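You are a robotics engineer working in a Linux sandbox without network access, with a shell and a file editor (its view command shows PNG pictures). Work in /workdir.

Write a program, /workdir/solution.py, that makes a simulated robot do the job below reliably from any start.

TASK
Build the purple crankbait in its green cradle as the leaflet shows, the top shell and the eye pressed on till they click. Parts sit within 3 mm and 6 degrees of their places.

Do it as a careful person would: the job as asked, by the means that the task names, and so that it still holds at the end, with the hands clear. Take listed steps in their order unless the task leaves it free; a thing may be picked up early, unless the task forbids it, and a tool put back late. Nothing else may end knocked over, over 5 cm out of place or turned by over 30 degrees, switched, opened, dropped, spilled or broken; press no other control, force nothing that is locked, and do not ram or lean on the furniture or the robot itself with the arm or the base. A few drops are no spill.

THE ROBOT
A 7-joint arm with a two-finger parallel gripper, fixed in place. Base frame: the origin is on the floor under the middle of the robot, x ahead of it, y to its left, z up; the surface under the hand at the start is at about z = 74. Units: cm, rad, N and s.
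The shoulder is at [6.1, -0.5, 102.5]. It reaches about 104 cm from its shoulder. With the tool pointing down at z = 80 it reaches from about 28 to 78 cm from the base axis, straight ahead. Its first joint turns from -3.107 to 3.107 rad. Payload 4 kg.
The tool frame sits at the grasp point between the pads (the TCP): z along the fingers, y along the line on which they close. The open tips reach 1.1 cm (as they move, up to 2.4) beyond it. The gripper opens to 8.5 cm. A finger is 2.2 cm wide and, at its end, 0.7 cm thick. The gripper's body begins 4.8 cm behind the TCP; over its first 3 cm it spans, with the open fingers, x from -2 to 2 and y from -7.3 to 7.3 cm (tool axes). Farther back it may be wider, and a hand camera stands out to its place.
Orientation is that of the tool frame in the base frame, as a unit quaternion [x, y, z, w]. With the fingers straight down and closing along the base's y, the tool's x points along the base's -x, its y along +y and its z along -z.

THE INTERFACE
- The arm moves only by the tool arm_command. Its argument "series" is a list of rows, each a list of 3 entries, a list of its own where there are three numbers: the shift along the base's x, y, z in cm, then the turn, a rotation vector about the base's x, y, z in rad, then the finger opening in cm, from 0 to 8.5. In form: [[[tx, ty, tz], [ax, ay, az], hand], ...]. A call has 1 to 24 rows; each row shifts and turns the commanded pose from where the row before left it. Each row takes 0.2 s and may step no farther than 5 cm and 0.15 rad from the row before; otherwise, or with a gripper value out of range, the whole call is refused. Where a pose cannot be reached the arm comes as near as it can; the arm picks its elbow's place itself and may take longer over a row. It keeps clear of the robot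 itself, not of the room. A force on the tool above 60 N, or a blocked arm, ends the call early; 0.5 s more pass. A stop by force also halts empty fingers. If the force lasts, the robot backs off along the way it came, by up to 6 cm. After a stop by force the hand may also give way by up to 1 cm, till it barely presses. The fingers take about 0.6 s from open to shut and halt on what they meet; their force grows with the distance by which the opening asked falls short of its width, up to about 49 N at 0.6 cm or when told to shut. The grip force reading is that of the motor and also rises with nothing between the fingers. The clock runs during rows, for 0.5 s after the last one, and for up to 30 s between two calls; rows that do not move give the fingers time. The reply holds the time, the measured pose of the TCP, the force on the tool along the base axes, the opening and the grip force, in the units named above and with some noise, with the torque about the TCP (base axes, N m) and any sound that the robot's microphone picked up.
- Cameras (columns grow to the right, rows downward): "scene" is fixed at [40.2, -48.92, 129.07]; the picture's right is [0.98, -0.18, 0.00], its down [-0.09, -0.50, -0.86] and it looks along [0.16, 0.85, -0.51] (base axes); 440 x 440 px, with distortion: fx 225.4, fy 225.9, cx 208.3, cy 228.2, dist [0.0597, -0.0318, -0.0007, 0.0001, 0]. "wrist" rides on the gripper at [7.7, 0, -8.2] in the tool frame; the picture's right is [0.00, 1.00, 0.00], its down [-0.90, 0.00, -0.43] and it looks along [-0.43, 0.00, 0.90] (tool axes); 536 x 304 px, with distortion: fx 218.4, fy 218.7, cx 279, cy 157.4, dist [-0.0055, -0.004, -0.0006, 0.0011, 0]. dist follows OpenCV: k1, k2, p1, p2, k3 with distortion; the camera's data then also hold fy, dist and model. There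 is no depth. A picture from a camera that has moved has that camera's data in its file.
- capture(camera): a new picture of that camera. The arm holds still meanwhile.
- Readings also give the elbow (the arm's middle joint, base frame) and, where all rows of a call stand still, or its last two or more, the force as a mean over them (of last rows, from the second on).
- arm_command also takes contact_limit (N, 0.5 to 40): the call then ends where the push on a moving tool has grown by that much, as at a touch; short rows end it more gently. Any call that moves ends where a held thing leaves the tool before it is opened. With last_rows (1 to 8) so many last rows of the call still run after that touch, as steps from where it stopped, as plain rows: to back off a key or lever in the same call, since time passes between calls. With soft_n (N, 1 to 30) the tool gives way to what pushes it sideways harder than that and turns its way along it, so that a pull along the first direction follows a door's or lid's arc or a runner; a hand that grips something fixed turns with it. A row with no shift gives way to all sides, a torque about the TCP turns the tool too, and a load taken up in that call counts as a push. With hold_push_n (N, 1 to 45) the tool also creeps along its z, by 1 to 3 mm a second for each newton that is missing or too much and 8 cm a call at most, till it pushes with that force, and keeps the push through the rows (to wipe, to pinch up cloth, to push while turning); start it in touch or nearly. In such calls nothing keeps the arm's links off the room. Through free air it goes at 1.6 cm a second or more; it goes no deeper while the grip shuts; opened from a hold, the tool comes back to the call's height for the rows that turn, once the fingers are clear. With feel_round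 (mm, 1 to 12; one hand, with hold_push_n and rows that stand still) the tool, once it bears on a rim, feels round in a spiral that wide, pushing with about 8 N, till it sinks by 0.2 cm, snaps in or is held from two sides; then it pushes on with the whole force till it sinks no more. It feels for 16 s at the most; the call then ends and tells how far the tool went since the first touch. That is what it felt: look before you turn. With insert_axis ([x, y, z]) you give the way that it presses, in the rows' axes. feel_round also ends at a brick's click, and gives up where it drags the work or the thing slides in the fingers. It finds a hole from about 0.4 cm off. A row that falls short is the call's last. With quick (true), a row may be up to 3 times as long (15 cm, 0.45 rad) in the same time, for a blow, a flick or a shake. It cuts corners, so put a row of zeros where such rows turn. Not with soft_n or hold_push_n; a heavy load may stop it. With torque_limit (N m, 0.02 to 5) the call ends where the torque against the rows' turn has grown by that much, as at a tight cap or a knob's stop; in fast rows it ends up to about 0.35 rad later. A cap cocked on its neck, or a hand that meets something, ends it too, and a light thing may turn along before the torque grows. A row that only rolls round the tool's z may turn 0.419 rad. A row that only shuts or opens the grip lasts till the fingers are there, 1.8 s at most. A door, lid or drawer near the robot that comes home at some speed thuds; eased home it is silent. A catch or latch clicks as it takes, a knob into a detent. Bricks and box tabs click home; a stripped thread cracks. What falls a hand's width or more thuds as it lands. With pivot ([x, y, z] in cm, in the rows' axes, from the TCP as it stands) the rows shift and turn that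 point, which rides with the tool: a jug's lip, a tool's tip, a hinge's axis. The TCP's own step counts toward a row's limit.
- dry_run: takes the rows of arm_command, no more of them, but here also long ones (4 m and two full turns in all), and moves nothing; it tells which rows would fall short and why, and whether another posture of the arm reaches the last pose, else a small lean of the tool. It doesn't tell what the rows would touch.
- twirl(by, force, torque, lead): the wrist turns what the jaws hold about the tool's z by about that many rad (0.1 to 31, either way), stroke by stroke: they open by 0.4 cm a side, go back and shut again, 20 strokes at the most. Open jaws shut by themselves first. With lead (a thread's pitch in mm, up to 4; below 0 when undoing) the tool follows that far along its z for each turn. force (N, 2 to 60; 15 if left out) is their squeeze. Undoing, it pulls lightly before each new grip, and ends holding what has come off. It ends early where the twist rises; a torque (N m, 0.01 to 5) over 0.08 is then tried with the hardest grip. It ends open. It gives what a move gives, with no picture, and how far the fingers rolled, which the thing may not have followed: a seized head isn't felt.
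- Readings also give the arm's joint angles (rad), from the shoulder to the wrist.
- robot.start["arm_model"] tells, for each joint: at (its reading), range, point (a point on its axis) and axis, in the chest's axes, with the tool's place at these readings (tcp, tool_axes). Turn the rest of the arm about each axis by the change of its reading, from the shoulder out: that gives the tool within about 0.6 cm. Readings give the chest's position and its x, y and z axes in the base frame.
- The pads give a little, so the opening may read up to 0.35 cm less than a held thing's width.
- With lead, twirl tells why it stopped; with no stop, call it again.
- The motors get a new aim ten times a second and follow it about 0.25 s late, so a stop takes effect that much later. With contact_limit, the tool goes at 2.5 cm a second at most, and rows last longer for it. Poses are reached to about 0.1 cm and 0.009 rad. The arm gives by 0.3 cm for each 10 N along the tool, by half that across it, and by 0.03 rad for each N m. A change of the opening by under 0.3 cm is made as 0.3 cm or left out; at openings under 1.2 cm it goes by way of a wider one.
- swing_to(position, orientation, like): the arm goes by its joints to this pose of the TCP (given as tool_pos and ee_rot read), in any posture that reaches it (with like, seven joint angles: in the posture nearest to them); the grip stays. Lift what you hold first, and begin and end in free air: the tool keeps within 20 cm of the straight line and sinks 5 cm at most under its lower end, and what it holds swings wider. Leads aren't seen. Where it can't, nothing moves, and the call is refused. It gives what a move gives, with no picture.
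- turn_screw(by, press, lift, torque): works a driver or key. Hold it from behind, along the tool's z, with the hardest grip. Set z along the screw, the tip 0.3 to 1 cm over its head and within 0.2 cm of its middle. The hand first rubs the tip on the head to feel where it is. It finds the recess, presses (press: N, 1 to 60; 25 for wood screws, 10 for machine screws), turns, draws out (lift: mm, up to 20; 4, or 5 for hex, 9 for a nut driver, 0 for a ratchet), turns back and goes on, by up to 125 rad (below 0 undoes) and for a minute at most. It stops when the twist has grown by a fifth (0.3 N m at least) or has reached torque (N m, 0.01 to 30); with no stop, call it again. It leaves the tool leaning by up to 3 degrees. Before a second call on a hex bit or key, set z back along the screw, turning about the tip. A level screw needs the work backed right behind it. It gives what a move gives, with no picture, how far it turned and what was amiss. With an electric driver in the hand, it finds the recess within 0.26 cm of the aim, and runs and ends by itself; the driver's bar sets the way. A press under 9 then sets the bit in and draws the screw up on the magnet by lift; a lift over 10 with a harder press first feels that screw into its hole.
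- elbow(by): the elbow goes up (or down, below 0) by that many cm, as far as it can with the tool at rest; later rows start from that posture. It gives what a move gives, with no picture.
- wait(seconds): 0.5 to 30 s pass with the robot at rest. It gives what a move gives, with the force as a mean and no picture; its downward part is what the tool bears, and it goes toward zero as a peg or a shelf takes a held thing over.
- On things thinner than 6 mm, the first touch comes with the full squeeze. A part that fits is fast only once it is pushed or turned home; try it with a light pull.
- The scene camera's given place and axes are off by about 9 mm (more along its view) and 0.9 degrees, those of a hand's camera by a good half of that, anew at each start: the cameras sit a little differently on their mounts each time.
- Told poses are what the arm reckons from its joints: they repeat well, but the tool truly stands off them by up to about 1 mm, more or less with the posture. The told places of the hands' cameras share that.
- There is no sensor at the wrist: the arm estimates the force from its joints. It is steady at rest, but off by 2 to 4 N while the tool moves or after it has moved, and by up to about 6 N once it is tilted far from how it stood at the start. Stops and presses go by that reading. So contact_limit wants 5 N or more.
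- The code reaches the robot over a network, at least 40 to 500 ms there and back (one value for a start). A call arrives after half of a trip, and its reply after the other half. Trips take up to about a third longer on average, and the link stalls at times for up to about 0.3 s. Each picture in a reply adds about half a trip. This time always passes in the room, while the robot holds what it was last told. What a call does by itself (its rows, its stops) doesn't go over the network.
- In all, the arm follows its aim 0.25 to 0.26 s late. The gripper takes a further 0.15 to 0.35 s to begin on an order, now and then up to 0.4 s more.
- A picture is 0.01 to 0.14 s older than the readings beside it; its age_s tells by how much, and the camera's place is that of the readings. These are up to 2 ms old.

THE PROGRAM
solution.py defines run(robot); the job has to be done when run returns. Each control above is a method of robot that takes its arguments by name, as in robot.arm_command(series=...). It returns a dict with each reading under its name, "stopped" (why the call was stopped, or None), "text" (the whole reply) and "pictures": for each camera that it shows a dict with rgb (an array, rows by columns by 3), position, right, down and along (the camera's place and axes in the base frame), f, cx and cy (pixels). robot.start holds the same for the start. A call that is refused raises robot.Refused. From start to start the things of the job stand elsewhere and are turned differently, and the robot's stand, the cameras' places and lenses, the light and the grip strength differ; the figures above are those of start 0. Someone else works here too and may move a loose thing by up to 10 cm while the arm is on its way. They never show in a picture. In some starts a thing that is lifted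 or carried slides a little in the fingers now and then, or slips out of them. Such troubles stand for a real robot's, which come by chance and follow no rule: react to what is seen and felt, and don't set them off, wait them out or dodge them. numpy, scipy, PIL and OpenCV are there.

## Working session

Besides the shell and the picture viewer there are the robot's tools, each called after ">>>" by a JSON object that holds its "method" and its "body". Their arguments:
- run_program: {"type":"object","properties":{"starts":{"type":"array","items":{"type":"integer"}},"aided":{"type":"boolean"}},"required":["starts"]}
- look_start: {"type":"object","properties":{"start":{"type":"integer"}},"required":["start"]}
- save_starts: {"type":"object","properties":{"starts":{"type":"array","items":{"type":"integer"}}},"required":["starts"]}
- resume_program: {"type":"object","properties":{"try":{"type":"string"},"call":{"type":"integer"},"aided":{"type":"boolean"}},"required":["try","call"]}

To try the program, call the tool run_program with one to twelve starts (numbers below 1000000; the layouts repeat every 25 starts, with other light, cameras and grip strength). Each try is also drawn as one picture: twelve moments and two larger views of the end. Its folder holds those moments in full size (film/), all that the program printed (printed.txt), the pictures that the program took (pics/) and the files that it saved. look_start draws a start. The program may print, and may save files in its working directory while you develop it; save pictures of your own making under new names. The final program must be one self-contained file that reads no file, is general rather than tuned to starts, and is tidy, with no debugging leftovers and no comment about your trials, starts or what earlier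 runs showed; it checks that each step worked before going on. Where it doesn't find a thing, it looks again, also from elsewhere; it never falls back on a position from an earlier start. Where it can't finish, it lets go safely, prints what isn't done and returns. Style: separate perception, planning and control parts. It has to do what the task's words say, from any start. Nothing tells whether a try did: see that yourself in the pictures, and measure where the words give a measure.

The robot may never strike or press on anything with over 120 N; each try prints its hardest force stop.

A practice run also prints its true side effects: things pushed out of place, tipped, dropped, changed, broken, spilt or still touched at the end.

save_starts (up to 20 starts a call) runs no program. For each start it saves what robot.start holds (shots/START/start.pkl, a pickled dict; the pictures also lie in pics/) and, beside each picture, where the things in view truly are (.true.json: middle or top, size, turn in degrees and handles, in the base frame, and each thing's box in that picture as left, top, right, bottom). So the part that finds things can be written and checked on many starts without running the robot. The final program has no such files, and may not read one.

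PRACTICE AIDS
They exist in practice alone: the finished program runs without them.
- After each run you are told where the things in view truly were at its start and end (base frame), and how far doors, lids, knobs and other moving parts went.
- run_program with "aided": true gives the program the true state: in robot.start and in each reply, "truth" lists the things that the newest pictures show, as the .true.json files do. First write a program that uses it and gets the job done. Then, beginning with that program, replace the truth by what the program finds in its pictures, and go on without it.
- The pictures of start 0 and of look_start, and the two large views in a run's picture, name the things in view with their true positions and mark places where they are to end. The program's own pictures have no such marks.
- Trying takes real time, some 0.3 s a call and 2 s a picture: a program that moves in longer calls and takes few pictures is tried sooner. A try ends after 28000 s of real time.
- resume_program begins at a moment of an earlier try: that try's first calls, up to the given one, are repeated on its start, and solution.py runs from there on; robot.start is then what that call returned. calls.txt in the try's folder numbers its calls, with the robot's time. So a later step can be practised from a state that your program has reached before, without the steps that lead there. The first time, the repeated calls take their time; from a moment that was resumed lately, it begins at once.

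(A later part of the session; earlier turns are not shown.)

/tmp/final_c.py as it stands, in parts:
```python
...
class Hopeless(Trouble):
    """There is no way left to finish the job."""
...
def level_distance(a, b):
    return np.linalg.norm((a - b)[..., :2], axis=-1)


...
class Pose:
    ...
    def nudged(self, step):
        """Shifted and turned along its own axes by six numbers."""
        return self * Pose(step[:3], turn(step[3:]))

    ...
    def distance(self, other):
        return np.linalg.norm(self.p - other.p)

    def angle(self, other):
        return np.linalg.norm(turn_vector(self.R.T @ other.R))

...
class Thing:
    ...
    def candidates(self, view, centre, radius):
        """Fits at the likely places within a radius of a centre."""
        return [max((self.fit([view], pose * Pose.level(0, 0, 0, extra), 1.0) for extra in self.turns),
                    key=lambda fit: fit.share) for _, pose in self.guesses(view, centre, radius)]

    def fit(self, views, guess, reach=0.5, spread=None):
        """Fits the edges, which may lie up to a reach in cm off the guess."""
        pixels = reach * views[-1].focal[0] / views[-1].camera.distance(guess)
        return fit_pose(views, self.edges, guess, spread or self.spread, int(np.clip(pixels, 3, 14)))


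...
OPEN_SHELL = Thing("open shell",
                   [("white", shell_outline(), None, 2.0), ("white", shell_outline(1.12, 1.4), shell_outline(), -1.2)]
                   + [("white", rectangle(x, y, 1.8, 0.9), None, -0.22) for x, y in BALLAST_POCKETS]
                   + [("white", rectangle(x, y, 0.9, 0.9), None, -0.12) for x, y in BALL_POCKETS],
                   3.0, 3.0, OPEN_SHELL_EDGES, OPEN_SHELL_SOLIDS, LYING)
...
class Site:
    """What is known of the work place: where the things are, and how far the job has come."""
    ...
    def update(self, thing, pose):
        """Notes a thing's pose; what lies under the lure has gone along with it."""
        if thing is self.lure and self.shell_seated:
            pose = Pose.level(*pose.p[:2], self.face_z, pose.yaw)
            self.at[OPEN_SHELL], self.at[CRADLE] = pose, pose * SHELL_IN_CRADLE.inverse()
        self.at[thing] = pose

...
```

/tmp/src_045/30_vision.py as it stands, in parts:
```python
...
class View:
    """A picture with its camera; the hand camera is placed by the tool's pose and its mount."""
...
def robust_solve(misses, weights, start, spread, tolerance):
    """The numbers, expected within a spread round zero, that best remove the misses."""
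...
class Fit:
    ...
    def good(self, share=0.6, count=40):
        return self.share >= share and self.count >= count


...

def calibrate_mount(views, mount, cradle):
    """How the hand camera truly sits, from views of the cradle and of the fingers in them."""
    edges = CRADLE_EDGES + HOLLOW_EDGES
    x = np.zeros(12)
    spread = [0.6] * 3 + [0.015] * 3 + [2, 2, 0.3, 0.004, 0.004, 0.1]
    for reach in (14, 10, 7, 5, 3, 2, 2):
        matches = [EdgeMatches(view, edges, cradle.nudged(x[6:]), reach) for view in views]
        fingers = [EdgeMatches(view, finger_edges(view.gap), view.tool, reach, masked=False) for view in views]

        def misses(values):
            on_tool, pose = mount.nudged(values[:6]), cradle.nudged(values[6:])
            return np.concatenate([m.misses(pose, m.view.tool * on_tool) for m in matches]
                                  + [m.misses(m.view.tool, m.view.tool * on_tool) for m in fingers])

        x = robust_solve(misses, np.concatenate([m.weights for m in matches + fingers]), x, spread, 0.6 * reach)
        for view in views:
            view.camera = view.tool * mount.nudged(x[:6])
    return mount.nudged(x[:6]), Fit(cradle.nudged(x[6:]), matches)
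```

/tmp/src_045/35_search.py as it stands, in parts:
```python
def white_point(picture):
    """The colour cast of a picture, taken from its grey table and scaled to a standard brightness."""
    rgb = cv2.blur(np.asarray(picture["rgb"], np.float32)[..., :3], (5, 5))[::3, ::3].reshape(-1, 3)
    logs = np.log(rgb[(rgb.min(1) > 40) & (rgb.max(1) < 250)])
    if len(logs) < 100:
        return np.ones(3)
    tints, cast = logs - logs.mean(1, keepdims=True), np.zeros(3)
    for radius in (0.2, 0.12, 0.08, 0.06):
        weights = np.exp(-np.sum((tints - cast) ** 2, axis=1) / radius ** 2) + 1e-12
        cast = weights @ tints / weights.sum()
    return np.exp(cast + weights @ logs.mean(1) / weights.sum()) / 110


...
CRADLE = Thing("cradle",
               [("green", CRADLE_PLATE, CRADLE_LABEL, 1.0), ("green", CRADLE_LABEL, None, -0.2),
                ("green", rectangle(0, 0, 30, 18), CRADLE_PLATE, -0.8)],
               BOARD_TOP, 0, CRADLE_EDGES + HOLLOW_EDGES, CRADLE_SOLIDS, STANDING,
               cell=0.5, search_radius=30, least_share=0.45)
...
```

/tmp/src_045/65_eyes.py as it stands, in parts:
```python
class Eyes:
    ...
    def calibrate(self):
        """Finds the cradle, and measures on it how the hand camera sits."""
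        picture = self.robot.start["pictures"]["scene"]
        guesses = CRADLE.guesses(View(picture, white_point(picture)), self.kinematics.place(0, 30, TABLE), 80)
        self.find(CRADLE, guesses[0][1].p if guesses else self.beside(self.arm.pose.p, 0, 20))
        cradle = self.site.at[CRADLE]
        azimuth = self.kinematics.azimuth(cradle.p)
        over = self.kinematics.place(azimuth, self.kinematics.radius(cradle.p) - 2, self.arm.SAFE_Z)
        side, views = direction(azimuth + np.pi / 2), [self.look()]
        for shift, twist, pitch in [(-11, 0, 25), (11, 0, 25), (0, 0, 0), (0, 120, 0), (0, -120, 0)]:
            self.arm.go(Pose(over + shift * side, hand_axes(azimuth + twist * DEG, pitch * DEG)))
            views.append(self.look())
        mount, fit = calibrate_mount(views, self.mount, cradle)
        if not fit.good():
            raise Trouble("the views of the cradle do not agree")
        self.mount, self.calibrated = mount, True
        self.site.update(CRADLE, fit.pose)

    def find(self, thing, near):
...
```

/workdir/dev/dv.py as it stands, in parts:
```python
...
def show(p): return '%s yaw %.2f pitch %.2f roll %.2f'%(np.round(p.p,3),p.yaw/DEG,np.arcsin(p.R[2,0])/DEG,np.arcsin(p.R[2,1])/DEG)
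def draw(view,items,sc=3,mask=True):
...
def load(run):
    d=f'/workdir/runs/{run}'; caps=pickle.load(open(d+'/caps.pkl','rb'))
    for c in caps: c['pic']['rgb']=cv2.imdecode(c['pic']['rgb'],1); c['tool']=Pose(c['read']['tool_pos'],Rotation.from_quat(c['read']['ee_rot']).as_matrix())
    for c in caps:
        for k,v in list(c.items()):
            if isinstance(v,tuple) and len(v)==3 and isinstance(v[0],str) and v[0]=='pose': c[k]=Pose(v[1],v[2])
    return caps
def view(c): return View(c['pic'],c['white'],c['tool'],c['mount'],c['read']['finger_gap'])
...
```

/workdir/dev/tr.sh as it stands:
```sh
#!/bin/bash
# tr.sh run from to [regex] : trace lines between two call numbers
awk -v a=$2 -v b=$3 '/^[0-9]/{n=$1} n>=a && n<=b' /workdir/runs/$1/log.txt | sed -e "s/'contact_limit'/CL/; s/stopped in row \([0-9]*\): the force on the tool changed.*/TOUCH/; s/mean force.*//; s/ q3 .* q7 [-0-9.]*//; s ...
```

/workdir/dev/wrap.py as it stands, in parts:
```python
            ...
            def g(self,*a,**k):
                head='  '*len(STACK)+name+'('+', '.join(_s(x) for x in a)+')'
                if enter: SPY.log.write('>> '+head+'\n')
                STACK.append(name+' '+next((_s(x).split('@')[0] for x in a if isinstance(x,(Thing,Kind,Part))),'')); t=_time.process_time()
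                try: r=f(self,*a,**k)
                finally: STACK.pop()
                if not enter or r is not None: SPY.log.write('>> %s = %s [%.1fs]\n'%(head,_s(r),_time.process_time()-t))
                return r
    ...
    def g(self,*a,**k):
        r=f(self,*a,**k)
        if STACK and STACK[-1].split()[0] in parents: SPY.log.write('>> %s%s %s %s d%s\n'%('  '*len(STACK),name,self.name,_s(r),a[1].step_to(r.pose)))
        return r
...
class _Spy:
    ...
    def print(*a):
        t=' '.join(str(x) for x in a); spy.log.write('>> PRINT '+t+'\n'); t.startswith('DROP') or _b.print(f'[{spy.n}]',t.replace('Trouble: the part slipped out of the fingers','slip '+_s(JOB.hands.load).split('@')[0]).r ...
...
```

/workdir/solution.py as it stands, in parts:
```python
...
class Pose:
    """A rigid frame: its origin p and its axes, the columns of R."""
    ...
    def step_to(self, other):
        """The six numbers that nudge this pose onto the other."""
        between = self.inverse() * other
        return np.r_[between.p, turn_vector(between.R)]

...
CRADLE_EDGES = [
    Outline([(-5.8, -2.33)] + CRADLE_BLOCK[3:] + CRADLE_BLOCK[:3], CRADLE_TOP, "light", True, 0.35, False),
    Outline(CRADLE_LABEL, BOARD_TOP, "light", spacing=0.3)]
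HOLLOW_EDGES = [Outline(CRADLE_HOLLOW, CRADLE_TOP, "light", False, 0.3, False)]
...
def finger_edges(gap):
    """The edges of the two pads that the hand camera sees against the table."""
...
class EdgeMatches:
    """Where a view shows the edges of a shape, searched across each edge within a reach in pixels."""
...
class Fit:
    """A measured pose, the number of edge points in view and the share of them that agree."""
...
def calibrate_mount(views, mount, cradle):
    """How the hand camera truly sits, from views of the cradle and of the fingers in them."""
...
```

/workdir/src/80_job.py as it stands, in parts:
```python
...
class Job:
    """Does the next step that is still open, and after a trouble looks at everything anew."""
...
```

```bash
cd /workdir; sed -n 78,135p src/35_search.py; cat dev/dv.py; cat > dev/o_few.py <<'E'

Job.MOST_TROUBLES=3
def _stop(self,part): raise Hopeless('shell seated')
Job.seat_fitting=_stop
_undone=Site.undone
Site.undone=lambda self:_undone(self)[:1]
E
dev/mk.sh dev/o_few.py
```

```text
    def _kernel(self, pattern, wanted, yaw, half):
        kernel = np.zeros((2 * half + 1, 2 * half + 1), np.float32)
        for colour, outline, cut_out, weight in pattern:
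            if colour != wanted:
                continue
            area = np.zeros_like(kernel)
            for corners, value in ((outline, 1.0), (cut_out, 0.0)):
                if corners is not None:
                    cells = np.asarray(corners) @ turn(Z * yaw)[:2, :2].T / self.cell + half
                    cv2.fillPoly(area, [np.round(cells * 16).astype(np.int32)], value, cv2.LINE_8, 4)
            kernel += weight * area / max(area.sum(), 1)
        return kernel


class Thing:
    """One of the big things, and what it takes to find it: a plan pattern at a height, and edges to fit."""

    def __init__(self, name, pattern, pattern_z, frame_z, edges, solids, spread,
                 turns=(0, np.pi), cell=0.3, search_radius=40, least_share=0.6):
        self.name, self.pattern, self.edges, self.solids, self.spread = name, pattern, edges, solids, spread
        self.pattern_z, self.frame_z, self.turns, self.cell = pattern_z, frame_z, turns, cell
        self.search_radius, self.least_share = search_radius, least_share

    def guesses(self, view, centre, radius, count=3):
        plan = PlanView(view, centre, radius, TABLE + self.pattern_z, self.cell)
        return [(score, pose.shifted(Z * (self.frame_z - self.pattern_z)))
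                for score, pose in plan.matches(self.pattern, count) if score > 0.25]

    def candidates(self, view, centre, radius):
        """Fits at the likely places within a radius of a centre."""
        return [max((self.fit([view], pose * Pose.level(0, 0, 0, extra), 1.0) for extra in self.turns),
                    key=lambda fit: fit.share) for _, pose in self.guesses(view, centre, radius)]

    def fit(self, views, guess, reach=0.5, spread=None):
        """Fits the edges, which may lie up to a reach in cm off the guess."""
        pixels = reach * views[-1].focal[0] / views[-1].camera.distance(guess)
        return fit_pose(views, self.edges, guess, spread or self.spread, int(np.clip(pixels, 3, 14)))


# How far a thing may be from a guess, along and about its own axes.
SETTLED = [1, 1, 0.04, 0.002, 0.002, 0.1]
STANDING = [2, 2, 0.15, 0.003, 0.003, 0.15]
LYING = [2, 2, 1.0, 0.15, 0.15, 0.15]
JUST_GRIPPED = [0.5, 0.3, 0.4, 0.1, 0.1, 0.15]
IN_FINGERS = [0.5, 0.2, 0.3, 0.03, 0.1, 0.1]

CRADLE = Thing("cradle",
               [("green", CRADLE_PLATE, CRADLE_LABEL, 1.0), ("green", CRADLE_LABEL, None, -0.2),
                ("green", rectangle(0, 0, 30, 18), CRADLE_PLATE, -0.8)],
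               BOARD_TOP, 0, CRADLE_EDGES + HOLLOW_EDGES, CRADLE_SOLIDS, STANDING,
               cell=0.5, search_radius=30, least_share=0.45)
BOARD = Thing("fittings board",
              [("wood", BOARD_PLATE, BOARD_LABEL, 1.0), ("wood", BOARD_LABEL, None, -0.2),
               ("wood", rectangle(0, 0, 25, 27), BOARD_PLATE, -0.8)],
              BOARD_TOP, 0, BOARD_EDGES, BOARD_SOLIDS, STANDING, np.arange(4) * np.pi / 2, cell=0.5, search_radius=30)
SHELL_BOARD = Thing("shell board", BOARD.pattern, BOARD_TOP, 0, BOARD_EDGES[:1], BOARD_SOLIDS[:1], STANDING,
                    (0, np.pi / 2), cell=0.5, search_radius=25, least_share=0.5)
import os
import glob,pickle,json,sys
for _f in sorted(glob.glob('/workdir/src/*.py')): exec(compile(open(_f).read(),_f,'exec'))
np.set_printoptions(suppress=True,precision=3,linewidth=170)
def show(p): return '%s yaw %.2f pitch %.2f roll %.2f'%(np.round(p.p,3),p.yaw/DEG,np.arcsin(p.R[2,0])/DEG,np.arcsin(p.R[2,1])/DEG)
def draw(view,items,sc=3,mask=True):
    im=view.rgb.clip(0,255).astype(np.uint8).copy()
    if mask: im[view.clear==0,2]=np.minimum(im[view.clear==0,2].astype(int)+50,255)
    im=cv2.resize(im,None,fx=sc,fy=sc,interpolation=cv2.INTER_CUBIC)
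    for edges,pose in items:
        for e in edges:
            for u in view.project(pose(e.seen_from(pose.inverse()(view.camera.p))[0])):
                cv2.circle(im,tuple(np.round(((u.clip(-999,999)+.5)*sc-.5)*8).astype(int).tolist()),8,(255,0,0),-1,cv2.LINE_AA,3)
    return np.ascontiguousarray(im[...,::-1])
def load(run):
    d=f'/workdir/runs/{run}'; caps=pickle.load(open(d+'/caps.pkl','rb'))
    for c in caps: c['pic']['rgb']=cv2.imdecode(c['pic']['rgb'],1); c['tool']=Pose(c['read']['tool_pos'],Rotation.from_quat(c['read']['ee_rot']).as_matrix())
    for c in caps:
        for k,v in list(c.items()):
            if isinstance(v,tuple) and len(v)==3 and isinstance(v[0],str) and v[0]=='pose': c[k]=Pose(v[1],v[2])
    return caps
def view(c): return View(c['pic'],c['white'],c['tool'],c['mount'],c['read']['finger_gap'])
MOUNT0=Pose((7.7, 0, -8.2), turn(-Y * 25.5 * DEG) @ turn(Z * np.pi / 2))
def mkview(c,e=np.zeros(6),w=np.ones(3)): return View(c['pic'],w,c['tool'],MOUNT0.nudged(np.array(e)),c['read']['finger_gap'])
```

>>> {"method": "run_program", "body": {"starts": [317], "aided": true}}

```text
start 317: the program ran to its end; ended at 158 s after 94 calls; force stops 0; side effects: none; picture: runs/055_start317/film.png
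truly, at the start (base frame, cm): lure cradle middle [27.9, -61.4, 75.2], turned -88.0 degrees; open lure shell middle [58.6, -50.7, 76.4], turned 141.0 degrees; rattle ball middle [14.9, -56.0, 76.5], turned -93.0 degrees; rattle ball middle [9.9, -55.8, 76.5], turned -93.0 degrees; rattle ball middle [4.9, -55.6, 76.5], turned -93.0 degrees; lead ballast middle [14.4, -68.2, 76.7], turned -93.0 degrees; lead ballast middle [9.4, -68.0, 76.7], turned -93.0 degrees; brass swivel middle [14.7, -61.5, 76.5], turned -93.0 degrees; brass swivel middle [9.7, -61.3, 76.5], turned -93.0 degrees; brass swivel middle [4.7, -61.1, 76.5], turned -93.0 degrees; diving lip middle [2.8, -68.9, 77.2], turned -93.0 degrees; top lure shell middle [59.3, -66.4, 76.5], turned -174.0 degrees; crankbait eye middle [0.9, -57.6, 76.3], turned 177.0 degrees; fittings board middle [8.6, -62.9, 75.2], turned 177.0 degrees
truly, at the end (base frame, cm): lure cradle middle [27.9, -61.4, 75.2], turned -88.0 degrees; open lure shell middle [58.4, -51.4, 76.6], turned 158.0 degrees; lead ballast middle [14.4, -68.2, 76.7], turned -93.0 degrees; lead ballast middle [9.4, -68.0, 76.7], turned -93.0 degrees; brass swivel middle [14.7, -61.5, 76.5], turned -93.0 degrees; brass swivel middle [9.7, -61.3, 76.5], turned -93.0 degrees; brass swivel middle [4.7, -61.1, 76.5], turned -93.0 degrees; diving lip middle [2.8, -68.9, 77.2], turned -93.0 degrees; top lure shell middle [59.3, -66.4, 76.5], turned -174.0 degrees; crankbait eye middle [0.9, -57.6, 76.3], turned 177.0 degrees; shell board middle [56.5, -60.4, 75.3], turned -173.0 degrees
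[43] the open shell is not where it was; [68] the open shell is not where it was; [93] the open shell is not where it was; [94] Not done: the open shell is not in the cradle.;
```

```bash
cd /workdir && cp /tmp/final_c.py solution.py; grep -E "open shell|PRINT|TOUCH" runs/055_start317/log.txt | cut -c1-170 | head -50
```

```text
>>   find(open shell, [ 61.81 -49.15  74.  ])
>>     fit open shell Fit(0.98 578 [ 57.39 -50.79  76.89] y140 p-8 r12) d[ 0.11 -0.07  0.48  0.14 -0.    0.  ]
>>       fit open shell Fit(0.98 283 [ 57.39 -50.47  76.93] y141 p-8 r8) d[ 0.19 -0.23  0.11 -0.07 -0.    0.01]
>>     track(open shell, .) = True [0.0s]
>>       fit open shell Fit(0.17 289 [ 57.45 -50.26  76.94] y137 p-9 r-6) d[ 0.09 -0.2   0.05 -0.22  0.03 -0.07]
>>     track(open shell, .) = False [0.0s]
>> PRINT Trouble: the open shell is not where it was
>>   find(open shell, [ 57.39 -50.47  76.93])
>>     fit open shell Fit(0.25 289 [ 57.53 -50.62  75.96] y142 p-1 r-3) d[-0.07 -0.1  -0.99 -0.18 -0.11  0.03]
>>     fit open shell Fit(0.99 578 [ 57.23 -51.46  77.13] y158 p-3 r14) d[ 0.06  0.    0.72  0.08 -0.03  0.01]
>>       fit open shell Fit(0.13 254 [ 57.58 -51.83  76.55] y159 p-7 r14) d[-0.42  0.06 -0.63 -0.01  0.07  0.  ]
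>>     track(open shell, .) = False [0.0s]
>> PRINT Trouble: the open shell is not where it was
>>   find(open shell, [ 57.23 -51.46  77.13])
>>     fit open shell Fit(1.00 289 [ 57.33 -51.6   76.42] y158 p-5 r11) d[-0.1  -0.09 -0.71 -0.07  0.03 -0.01]
>>     fit open shell Fit(1.00 578 [ 57.31 -51.53  76.76] y158 p-4 r13) d[ 0.02  0.01  0.34  0.04 -0.02  0.  ]
>>       fit open shell Fit(0.16 253 [ 57.42 -51.95  75.5 ] y162 p-13 r36) d[-0.17  0.06 -1.32  0.4   0.17  0.01]
>>     track(open shell, .) = False [0.0s]
>> PRINT Trouble: the open shell is not where it was
>> PRINT Not done: the open shell is not in the cradle.
```

```bash
cd /workdir && dev/tr.sh 055_start317 30 44 '.' 150; cat > dev/t21.py <<'E'
exec(open('/workdir/dev/dv.py').read())
caps=load('055_start317'); ims=[]
for i,c in enumerate(caps):
    if '_grasp_shell' in c['tag'] and c['n']>50:
        v=view(c); g=c['open shell']; print(i,c['n'],'guess',show(g))
        for r in (0.4,0.6,1.0):
            f=OPEN_SHELL.fit([v],g,r); print('  reach',r,round(f.share,2),show(f.pose))
        best=max(OPEN_SHELL.candidates(v,g.p,12),key=lambda f:f.merit); print('  cand',round(best.share,2),show(best.pose))
        f=OPEN_SHELL.fit([view(caps[i-5]),view(caps[i-6])],best.pose); print('  overviews',round(f.share,2),show(f.pose))
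        print('  mount',c['mount'].p, 'cam',v.camera.p, view(caps[i-5]).camera.p, view(caps[i-6]).camera.p)
        ims.append(np.hstack([draw(v,[(OPEN_SHELL.edges,p)],2)[:,250:850] for p in (g,best.pose)]))
cv2.imwrite('/tmp/m.png',ims[-1])
E
python dev/t21.py
```

```text
30 swing t60.6 {} p[40.18, -54.06, 101.03] F[-0.7, -1.1, -1.8] gap 8.52/0.0 
31 capture #15
candidates(., [ 57.99 -66.43 76.01], 25) = Fit(0.65 144 [ 55.45 -61.7 73.84] y-174 p0 r0) Fit(0.08 128 [ 44.25 -60.06 73.99] y69 p-0 r-0) 
candidates(., [ 57.99 -66.43 76.01], 25) = Fit(0.67 144 [ 55.28 -60.59 74.8 ] y-174 p0 r0) Fit(0.08 140 [ 44.1 -60.78 74.01] y-12 p-0 r0) 
seat_open_shell()
32 swing t64.3 {} p[58.07, -50.89, 87.0] F[0.5, 0.6, -1.2] gap 8.52/0.0 
33 {d: [-0.05, -0.05, -4.33], g: 5.84} p[58.06, -50.94, 82.67] F[0.2, 0.6, -0.9] gap 5.8/0.1 
34 capture #16
fit open shell Fit(0.98 283 [ 57.39 -50.47 76.93] y141 p-8 r8) d[ 0.19 -0.23 0.11 -0.07 -0. 0.01]
track(open shell, .) = True 
35 {d: [1.48, -1.02, -1.75], g: 5.84} p[59.45, -51.99, 80.88] F[1.2, -0.3, -0.4] gap 5.84/0.0 
36 {CL: 6.0, d: [0.02, 0.01, -2.19], g: 5.84} p[59.41, -52.03, 78.78] F[1.0, 0.1, 0.5] gap 5.84/0.9 
37 {d: [0.0, 0.0, 0.0], g: 4.12} p[59.44, -52.01, 78.82] F[0.0, -1.6, 0.6] gap 4.12/0.3 
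38 {d: [0.0, 0.0, 0.0], g: 5.64} p[59.43, -52.0, 78.71] F[-1.5, 1.4, -2.0] gap 5.64/0.0 
39 {d: [-0.0, 0.0, 3.0], g: 5.64} p[59.48, -52.02, 81.71] F[-1.2, 0.4, -2.0] gap 5.64/0.1 
40 {d: [0.0, -0.0, 5.28], g: 5.64} p[59.42, -51.97, 87.06] F[-1.4, 0.6, -1.1] gap 5.64/0.0 
41 swing t77.1 {} p[57.23, -50.07, 87.02] F[-0.4, 1.4, -1.5] gap 5.64/0.1 
42 {d: [-0.03, 0.0, -4.44], g: 5.84} p[57.13, -50.08, 82.55] F[0.0, 0.5, -0.2] gap 5.92/0.0 
43 capture #17
fit open shell Fit(0.17 289 [ 57.45 -50.26 76.94] y137 p-9 r-6) d[ 0.09 -0.2 0.05 -0.22 0.03 -0.07]
track(open shell, .) = False 
PRINT Trouble: the open shell is not where it was
survey()
find(cradle, [ 26.79 -60.92 73.75])
44 {d: [0.0, 0.0, 4.42], g: 5.84} p[57.11, -50.08, 86.9] F[-1.9, -1.5, -0.9] gap 5.92/0.1 
28 68 guess [ 57.232 -51.46   77.126] yaw 158.03 pitch -3.50 roll 14.38
  reach 0.4 0.11 [ 57.391 -51.733  76.51 ] yaw 159.45 pitch -10.22 roll 23.43
  reach 0.6 0.13 [ 57.579 -51.829  76.553] yaw 159.21 pitch -7.07 roll 14.06
  reach 1.0 0.16 [ 56.711 -51.867  76.425] yaw 164.52 pitch -13.33 roll -28.26
  cand 1.0 [ 59.568 -51.063  77.006] yaw 158.13 pitch -4.00 roll 7.64
  overviews 0.19 [ 59.456 -50.688  76.519] yaw 155.97 pitch -5.37 roll 24.64
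  mount [ 6.843 -0.313 -8.5  ] cam [ 55.264 -48.232  90.567] [ 46.125 -50.94  111.81 ] [ 52.    -44.656 111.888]
39 93 guess [ 57.308 -51.533  76.761] yaw 157.95 pitch -4.15 roll 12.65
  reach 0.4 0.12 [ 57.538 -51.919  75.922] yaw 160.47 pitch -6.21 roll 0.52
  reach 0.6 0.16 [ 57.421 -51.954  75.498] yaw 162.49 pitch -12.85 roll 35.11
  reach 1.0 0.19 [ 56.649 -51.938  76.316] yaw 166.35 pitch -14.27 roll -31.01
  cand 0.99 [ 59.577 -51.079  77.025] yaw 158.10 pitch -4.06 roll 7.80
  overviews 0.25 [ 59.465 -50.55   76.623] yaw 156.33 pitch -1.74 roll 19.44
  mount [ 6.843 -0.313 -8.5  ] cam [ 55.186 -48.507  90.15 ] [ 46.187 -50.949 111.876] [ 51.832 -45.648 111.812]
```

View /tmp/m.png

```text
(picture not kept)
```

```bash
cd /workdir && md5sum solution.py && cat > dev/t22.py <<'E'
exec(open('/workdir/dev/dv.py').read())
import os
def cal(run):
    caps=load(run); cs=[c for c in caps if c['tag']=='survey'][:6]
    if len(cs)<6 or 'cradle' not in cs[0]: return None
    return cs
if __name__=='__main__':
    D={}
    for d in sorted(glob.glob('runs/*/caps.pkl')):
        run=d.split('/')[1]; st=run.split('start')[1]
        if run[:3]<'014' or st in D and run[:3]!='055': continue
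        try: cs=cal(run)
        except Exception as e: continue
        if cs: D[st]=[{k:((v.p,v.R) if isinstance(v,Pose) else v) for k,v in c.items()} for c in cs]
    pickle.dump(D,open('/tmp/cal.pkl','wb')); print(len(D),list(D))
E
python dev/t22.py; cat > dev/t23.py <<'E'
exec(open('/workdir/dev/dv.py').read())
D=pickle.load(open('/tmp/cal.pkl','rb'))
for cs in D.values():
    for c in cs:
        for k in ('tool','mount','cradle'): c[k]=Pose(*c[k])
E=CRADLE_EDGES+HOLLOW_EDGES
if __name__=='__main__':
  for st,cs in D.items():
    vs=[view(c) for c in cs]
    m,f=calibrate_mount(vs,cs[0]['mount'],cs[0]['cradle'])
    sh=[Fit(f.pose,[EdgeMatches(v,E,f.pose,2)]).share for v in vs]
    fs=Fit(vs[0].tool,[EdgeMatches(vs[0],finger_edges(vs[0].gap),vs[0].tool,2,masked=False)]).share
    print(st,'%.2f'%f.share,np.round(sh,2),'fing %.2f'%fs,np.round(cs[0]['mount'].step_to(m)[:3],2))
E
python dev/t23.py
```

```text
8269173c4841694c3d5348c614c23196  solution.py
54 ['1', '3', '0', '10', '11', '12', '13', '2', '4', '5', '6', '7', '8', '9', '14', '15', '16', '17', '18', '19', '20', '21', '22', '23', '24', '25', '26', '27', '28', '100', '101', '102', '103', '104', '105', '106', '107', '108', '109', '110', '111', '115', '112', '120', '145', '113', '117', '118', '122', '124', '114', '116', '119', '317']
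1 1.00 [1.   1.   0.99 0.99 1.   1.  ] fing 1.00 [ 0.47 -0.08  0.08]
3 1.00 [1. 1. 1. 1. 1. 1.] fing 1.00 [ 0.24 -0.34  0.21]
0 1.00 [1.   1.   0.99 0.99 1.   1.  ] fing 1.00 [-0.35  0.04  0.3 ]
10 1.00 [1. 1. 1. 1. 1. 1.] fing 1.00 [ 0.23 -0.38  0.82]
11 1.00 [1. 1. 1. 1. 1. 1.] fing 1.00 [ 0.06  0.3  -0.28]
12 1.00 [0.99 1.   0.99 1.   1.   1.  ] fing 1.00 [ 0.32 -0.27  0.5 ]
13 1.00 [1.   0.99 1.   1.   1.   1.  ] fing 1.00 [-0.07 -0.3  -1.5 ]
2 0.99 [1.   1.   0.99 0.98 1.   1.  ] fing 1.00 [-0.15  0.06  0.8 ]
4 0.99 [1.   0.99 0.99 0.99 0.99 1.  ] fing 1.00 [0.53 0.09 0.47]
5 1.00 [1. 1. 1. 1. 1. 1.] fing 1.00 [-0.06 -0.17  0.12]
6 1.00 [1.   1.   0.98 1.   1.   1.  ] fing 1.00 [-0.23  0.1   0.5 ]
7 0.99 [1.   1.   0.96 1.   1.   1.  ] fing 1.00 [-0.16  0.51  0.97]
8 1.00 [0.99 0.99 0.98 1.   1.   1.  ] fing 1.00 [-0.25  0.23 -0.63]
9 1.00 [1.   0.99 1.   1.   1.   1.  ] fing 1.00 [-0.34 -0.17 -0.53]
14 0.99 [1.   0.99 0.99 1.   1.   1.  ] fing 1.00 [ 0.11  0.51 -0.82]
15 0.99 [1.   0.97 0.95 1.   1.   1.  ] fing 1.00 [-0.12  0.5   0.86]
16 1.00 [1.   1.   0.99 1.   0.99 1.  ] fing 1.00 [0.15 0.24 0.02]
17 1.00 [1. 1. 1. 1. 1. 1.] fing 1.00 [-0.05 -0.43 -0.29]
18 0.99 [1.   0.97 0.99 1.   0.99 0.98] fing 1.00 [-0.19  0.68 -0.85]
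19 0.96 [1.   0.95 0.8  0.97 1.   1.  ] fing 0.99 [-0.15  0.38 -0.09]
20 1.00 [1.   0.98 1.   1.   1.   1.  ] fing 1.00 [0.25 0.16 0.47]
21 1.00 [1.   0.98 1.   1.   1.   1.  ] fing 1.00 [-0.37 -0.24 -0.21]
22 1.00 [1.   0.98 1.   1.   1.   1.  ] fing 1.00 [-0.18  0.1  -0.63]
23 1.00 [1. 1. 1. 1. 1. 1.] fing 1.00 [ 0.27  0.1  -0.33]
24 0.99 [1.   0.95 1.   1.   1.   0.99] fing 1.00 [-0.53 -0.38 -0.35]
25 0.98 [1.   0.99 0.96 0.95 1.   1.  ] fing 1.00 [ 0.4   0.3  -1.12]
26 0.99 [1.   0.96 1.   1.   1.   1.  ] fing 1.00 [-0.57 -0.31 -1.42]
27 1.00 [1.   0.99 0.99 1.   1.   1.  ] fing 1.00 [0.1  0.28 0.13]
28 1.00 [1.   0.99 1.   1.   1.   1.  ] fing 1.00 [0.16 0.35 0.73]
100 1.00 [1.   1.   0.99 1.   1.   1.  ] fing 1.00 [-0.09 -0.09 -0.12]
101 1.00 [1.   1.   0.99 1.   1.   1.  ] fing 1.00 [ 0.16 -0.22 -0.58]
102 1.00 [1.   0.99 0.99 1.   1.   1.  ] fing 1.00 [ 0.13 -0.03 -0.59]
103 1.00 [0.99 1.   1.   1.   1.   1.  ] fing 1.00 [-0.11  0.22 -0.69]
104 0.98 [0.99 0.94 0.96 1.   0.99 0.98] fing 0.92 [-0.03  1.05 -0.52]
105 0.99 [1.   0.99 1.   0.94 1.   1.  ] fing 1.00 [ 0.   -0.71  0.03]
106 0.99 [1.   0.97 0.95 1.   0.99 1.  ] fing 0.99 [ 0.46  0.4  -0.15]
107 1.00 [1.   1.   0.97 1.   1.   1.  ] fing 1.00 [ 0.25  0.06 -0.21]
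108 1.00 [1.   0.99 0.98 1.   1.   1.  ] fing 1.00 [ 0.6  -0.15  0.72]
109 0.98 [0.99 0.87 1.   1.   1.   1.  ] fing 1.00 [ 0.02 -0.19  0.04]
110 1.00 [1.   0.99 1.   1.   1.   1.  ] fing 1.00 [-0.19 -0.3  -0.36]
111 0.99 [1.   1.   0.92 1.   1.   1.  ] fing 1.00 [ 0.13 -0.37 -0.25]
115 1.00 [0.99 1.   0.99 1.   1.   1.  ] fing 1.00 [0.11 0.17 0.35]
112 0.99 [1.   0.97 0.99 1.   1.   1.  ] fing 1.00 [-0.21  0.02  0.77]
120 0.98 [0.99 0.98 0.92 1.   0.99 1.  ] fing 1.00 [-0.09  0.16 -2.23]
145 0.99 [1.   0.96 0.98 1.   0.99 1.  ] fing 1.00 [ 0.58 -0.32 -0.1 ]
113 0.99 [1.   0.98 0.94 1.   1.   1.  ] fing 1.00 [-0.18  0.78 -0.07]
117 1.00 [0.99 1.   0.99 1.   1.   1.  ] fing 1.00 [-0.15  0.1   1.13]
118 1.00 [1.   1.   0.99 1.   1.   1.  ] fing 1.00 [0.27 0.05 0.22]
122 1.00 [0.99 1.   1.   1.   1.   1.  ] fing 1.00 [0.25 0.13 0.04]
124 0.98 [1.   0.91 1.   1.   1.   1.  ] fing 1.00 [ 0.59 -0.07 -0.12]
114 0.99 [1.   0.99 0.94 1.   1.   1.  ] fing 1.00 [-0.56  0.34  1.16]
116 1.00 [1.   1.   0.99 1.   1.   1.  ] fing 1.00 [ 0.03 -0.02 -0.64]
119 1.00 [0.99 0.99 0.99 1.   1.   1.  ] fing 1.00 [-0.62 -0.29  0.55]
317 0.66 [0.95 0.98 0.94 0.74 0.14 0.25] fing 0.41 [-0.37  0.92  0.08]
```

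```bash
cd /workdir && cp -r src /tmp/src_054 && python - <<'E'
s=open('src/30_vision.py').read()
a=s.index('def calibrate_mount'); b=s.index('def white_point')
open('/tmp/old_cal.py','w').write(s[a:b].replace('calibrate_mount','old_calibrate'))
s=s[:a]+'''def calibrate_mount(views, mount, seen_at):
    """How the hand camera truly sits, from views of the fingers and the cradle, and where each shows the cradle.

    Gives the mount and, for each view, the fit of the cradle's one true pose.
    """
    edges, cradle = CRADLE_EDGES + HOLLOW_EDGES, seen_at[0]
    x = np.zeros(12)
    spread = [0.6] * 3 + [0.015] * 3 + [2, 2, 0.3, 0.004, 0.004, 0.1]
    for count, reach in enumerate((5, 14, 10, 7, 5, 3, 2, 2)):
        matches = [EdgeMatches(view, edges, pose, reach) for view, pose in zip(views, seen_at)]
        fingers = [EdgeMatches(view, finger_edges(view.gap), view.tool, reach, masked=False) for view in views if count]

        def misses(values):
            on_tool, pose = mount.nudged(values[:6]), cradle.nudged(values[6:])
            return np.concatenate([m.misses(pose, m.view.tool * on_tool) for m in matches]
                                  + [m.misses(m.view.tool, m.view.tool * on_tool) for m in fingers])

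        weights = np.concatenate([m.weights for m in matches + fingers])
        x = robust_solve(misses, weights, x, spread, 0.6 * reach if count else 30)
        seen_at = [cradle.nudged(x[6:])] * len(views)
        for view in views:
            view.camera = view.tool * mount.nudged(x[:6])
    return mount.nudged(x[:6]), [Fit(seen_at[0], [m]) for m in matches]


'''+s[b:]
open('src/30_vision.py','w').write(s)
def sub(f,a,b=''):
    s=open(f).read(); assert s.count(a)==1,(f,a); open(f,'w').write(s.replace(a,b))
sub('src/65_eyes.py','''        mount, fit = calibrate_mount(views, self.mount, cradle)
        if not fit.good():
''','''        mount, fits = calibrate_mount(views, self.mount, [CRADLE.fit_near(view, cradle).pose for view in views])
        if min(fit.share for fit in fits) < 0.55 or np.mean([fit.share for fit in fits]) < 0.8:
''')
sub('src/65_eyes.py','''        self.site.update(CRADLE, fit.pose)
''','''        self.site.update(CRADLE, fits[0].pose)
''')
sub('src/35_search.py','''    def fit(self, views, guess, reach=0.5, spread=None):
''','''    def fit_near(self, view, guess):
        """The best fit in a view, up to a few cm off a guess."""
        fits = [fit for fit in self.candidates(view, guess.p, 20)
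                if fit.pose.distance(guess) < 8 and fit.pose.angle(guess) < 0.6]
        return max([self.fit([view], guess, 1.0)] + fits, key=lambda fit: fit.merit)

    def fit(self, views, guess, reach=0.5, spread=None):
''')
E
cat > dev/t24.py <<'E'
import os; os.environ['OMP_NUM_THREADS']=os.environ['OPENBLAS_NUM_THREADS']='1'
__name__='x'; exec(open('/workdir/dev/t23.py').read()); exec(open('/tmp/old_cal.py').read()); __name__='__main__'
import multiprocessing as mp, time
def one(st):
    cv2.setNumThreads(1); cs=D[st]; rng=np.random.default_rng(int(st))
    mk=lambda m:[View(c['pic'],c['white'],c['tool'],m,c['read']['finger_gap']) for c in cs]
    def new(m,cr):
        vs=mk(m); return calibrate_mount(vs,m,[CRADLE.fit_near(v,cr).pose for v in vs])
    t=time.process_time(); M,F=new(cs[0]['mount'],cs[0]['cradle']); t=time.process_time()-t
    O,_=old_calibrate(mk(cs[0]['mount']),cs[0]['mount'],cs[0]['cradle'])
    res=[]
    for k in range(4):
        m=M.nudged(rng.normal(size=6)*[.7,.7,1.0,.012,.012,.012])
        cr=CRADLE.fit_near(mk(m)[0],F[0].pose).pose
        a,fa=new(m,cr); b,fb=old_calibrate(mk(m),m,cr); sh=[f.share for f in fa]
        res.append((level_distance(a.p,M.p),min(sh)>=.55 and np.mean(sh)>=.8,level_distance(b.p,M.p),fb.good(),abs(a.p[2]-M.p[2])))
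    return st,min(f.share for f in F),min(f.count for f in F),M.distance(O),t,res
with mp.Pool(os.cpu_count()) as p: R=p.map(one,list(D))
print('min share',sorted(round(r[1],2) for r in R)[:5],'min count',min(r[2] for r in R),'vs old',sorted((round(r[3],2),r[0]) for r in R)[-4:],'cpu',max(r[4] for r in R))
A=np.array([x for r in R for x in r[5]],float)
print(len(A),'new wrong',(A[:,0]>.1).sum(),'accepted wrong',((A[:,0]>.1)&(A[:,1]>0)).sum(),'rejected',(A[:,1]==0).sum(),'max',A[:,0].max(),A[:,4].max(),'| old wrong',(A[:,2]>.1).sum(),'accepted wrong',((A[:,2]>.1)&(A[:,3]>0)).sum())
E
nproc; time python dev/t24.py
```

```text
2Traceback (most recent call last):
  File "<stdin>", line 2, in <module>
ValueError: substring not found
Traceback (most recent call last):
  File "/workdir/dev/t24.py", line 2, in <module>
    __name__='x'; exec(open('/workdir/dev/t23.py').read()); exec(open('/tmp/old_cal.py').read()); __name__='__main__'
                                                                 ~~~~^^^^^^^^^^^^^^^^^^^
FileNotFoundError: [Errno 2] No such file or directory: '/tmp/old_cal.py'

real	0m0.509s
user	0m0.415s
sys	0m0.083s
```

```bash
cd /workdir; grep -n "def calibrate_mount\|def white_point" src/*.py; tail -4 src/30_vision.py | cat -A | cut -c1-100; diff -r src /tmp/src_054 && echo same; md5sum solution.py
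```

```text
src/30_vision.py:189:def calibrate_mount(views, mount, cradle):
src/35_search.py:1:def white_point(picture):
            view.camera = view.tool * mount.nudged(x[:6])$
    return mount.nudged(x[:6]), Fit(cradle.nudged(x[6:]), matches)$
$
$
same
8269173c4841694c3d5348c614c23196  solution.py
```

```bash
cd /workdir && python - <<'E'
s=open('src/30_vision.py').read()
a=s.index('def calibrate_mount')
open('/tmp/old_cal.py','w').write(s[a:].replace('calibrate_mount','old_calibrate'))
s=s[:a]+'''def calibrate_mount(views, mount, seen_at):
    """How the hand camera truly sits, from views of the fingers and the cradle, and where each shows the cradle.

    Gives the mount and, for each view, the fit of the cradle's one true pose.
    """
    edges, cradle = CRADLE_EDGES + HOLLOW_EDGES, seen_at[0]
    x = np.zeros(12)
    spread = [0.6] * 3 + [0.015] * 3 + [2, 2, 0.3, 0.004, 0.004, 0.1]
    for count, reach in enumerate((5, 14, 10, 7, 5, 3, 2, 2)):
        matches = [EdgeMatches(view, edges, pose, reach) for view, pose in zip(views, seen_at)]
        fingers = [EdgeMatches(view, finger_edges(view.gap), view.tool, reach, masked=False) for view in views if count]

        def misses(values):
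            on_tool, pose = mount.nudged(values[:6]), cradle.nudged(values[6:])
            return np.concatenate([m.misses(pose, m.view.tool * on_tool) for m in matches]
                                  + [m.misses(m.view.tool, m.view.tool * on_tool) for m in fingers])

        weights = np.concatenate([m.weights for m in matches + fingers])
        x = robust_solve(misses, weights, x, spread, 0.6 * reach if count else 30)
        seen_at = [cradle.nudged(x[6:])] * len(views)
        for view in views:
            view.camera = view.tool * mount.nudged(x[:6])
    return mount.nudged(x[:6]), [Fit(seen_at[0], [m]) for m in matches]


'''
open('src/30_vision.py','w').write(s)
def sub(f,a,b=''):
    s=open(f).read(); assert s.count(a)==1,(f,a); open(f,'w').write(s.replace(a,b))
sub('src/65_eyes.py','''        mount, fit = calibrate_mount(views, self.mount, cradle)
        if not fit.good():
''','''        mount, fits = calibrate_mount(views, self.mount, [CRADLE.fit_near(view, cradle).pose for view in views])
        if min(fit.share for fit in fits) < 0.55 or np.mean([fit.share for fit in fits]) < 0.8:
''')
sub('src/65_eyes.py','''        self.site.update(CRADLE, fit.pose)
''','''        self.site.update(CRADLE, fits[0].pose)
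''')
sub('src/35_search.py','''    def fit(self, views, guess, reach=0.5, spread=None):
''','''    def fit_near(self, view, guess):
        """The best fit in a view, up to a few cm off a guess."""
        fits = [fit for fit in self.candidates(view, guess.p, 20)
                if fit.pose.distance(guess) < 8 and fit.pose.angle(guess) < 0.6]
        return max([self.fit([view], guess, 1.0)] + fits, key=lambda fit: fit.merit)

    def fit(self, views, guess, reach=0.5, spread=None):
''')
E
sed -i 's/for k in range(4):/for k in range(3):/' dev/t24.py; time timeout 560 python dev/t24.py
```

```text
min share [0.8, 0.87, 0.91, 0.92, 0.92] min count 224 vs old [(np.float64(0.0), '7'), (np.float64(0.0), '8'), (np.float64(0.0), '9'), (np.float64(1.25), '317')] cpu 1.064231937999999
162 new wrong 1 accepted wrong 0 rejected 1 max 2.4120171380177817 1.1583869218872467 | old wrong 50 accepted wrong 37
real	2m23.241s
user	4m32.270s
sys	0m2.181s
```

```bash
cd /workdir && cat src/*.py > solution.py && python -c "exec(open('solution.py').read())" && awk 'length>120' solution.py | wc -l; cp solution.py /tmp/final_d.py; md5sum solution.py
```

```text
0
2c625c00a55c8d93d80bba95f065c062  solution.py
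```

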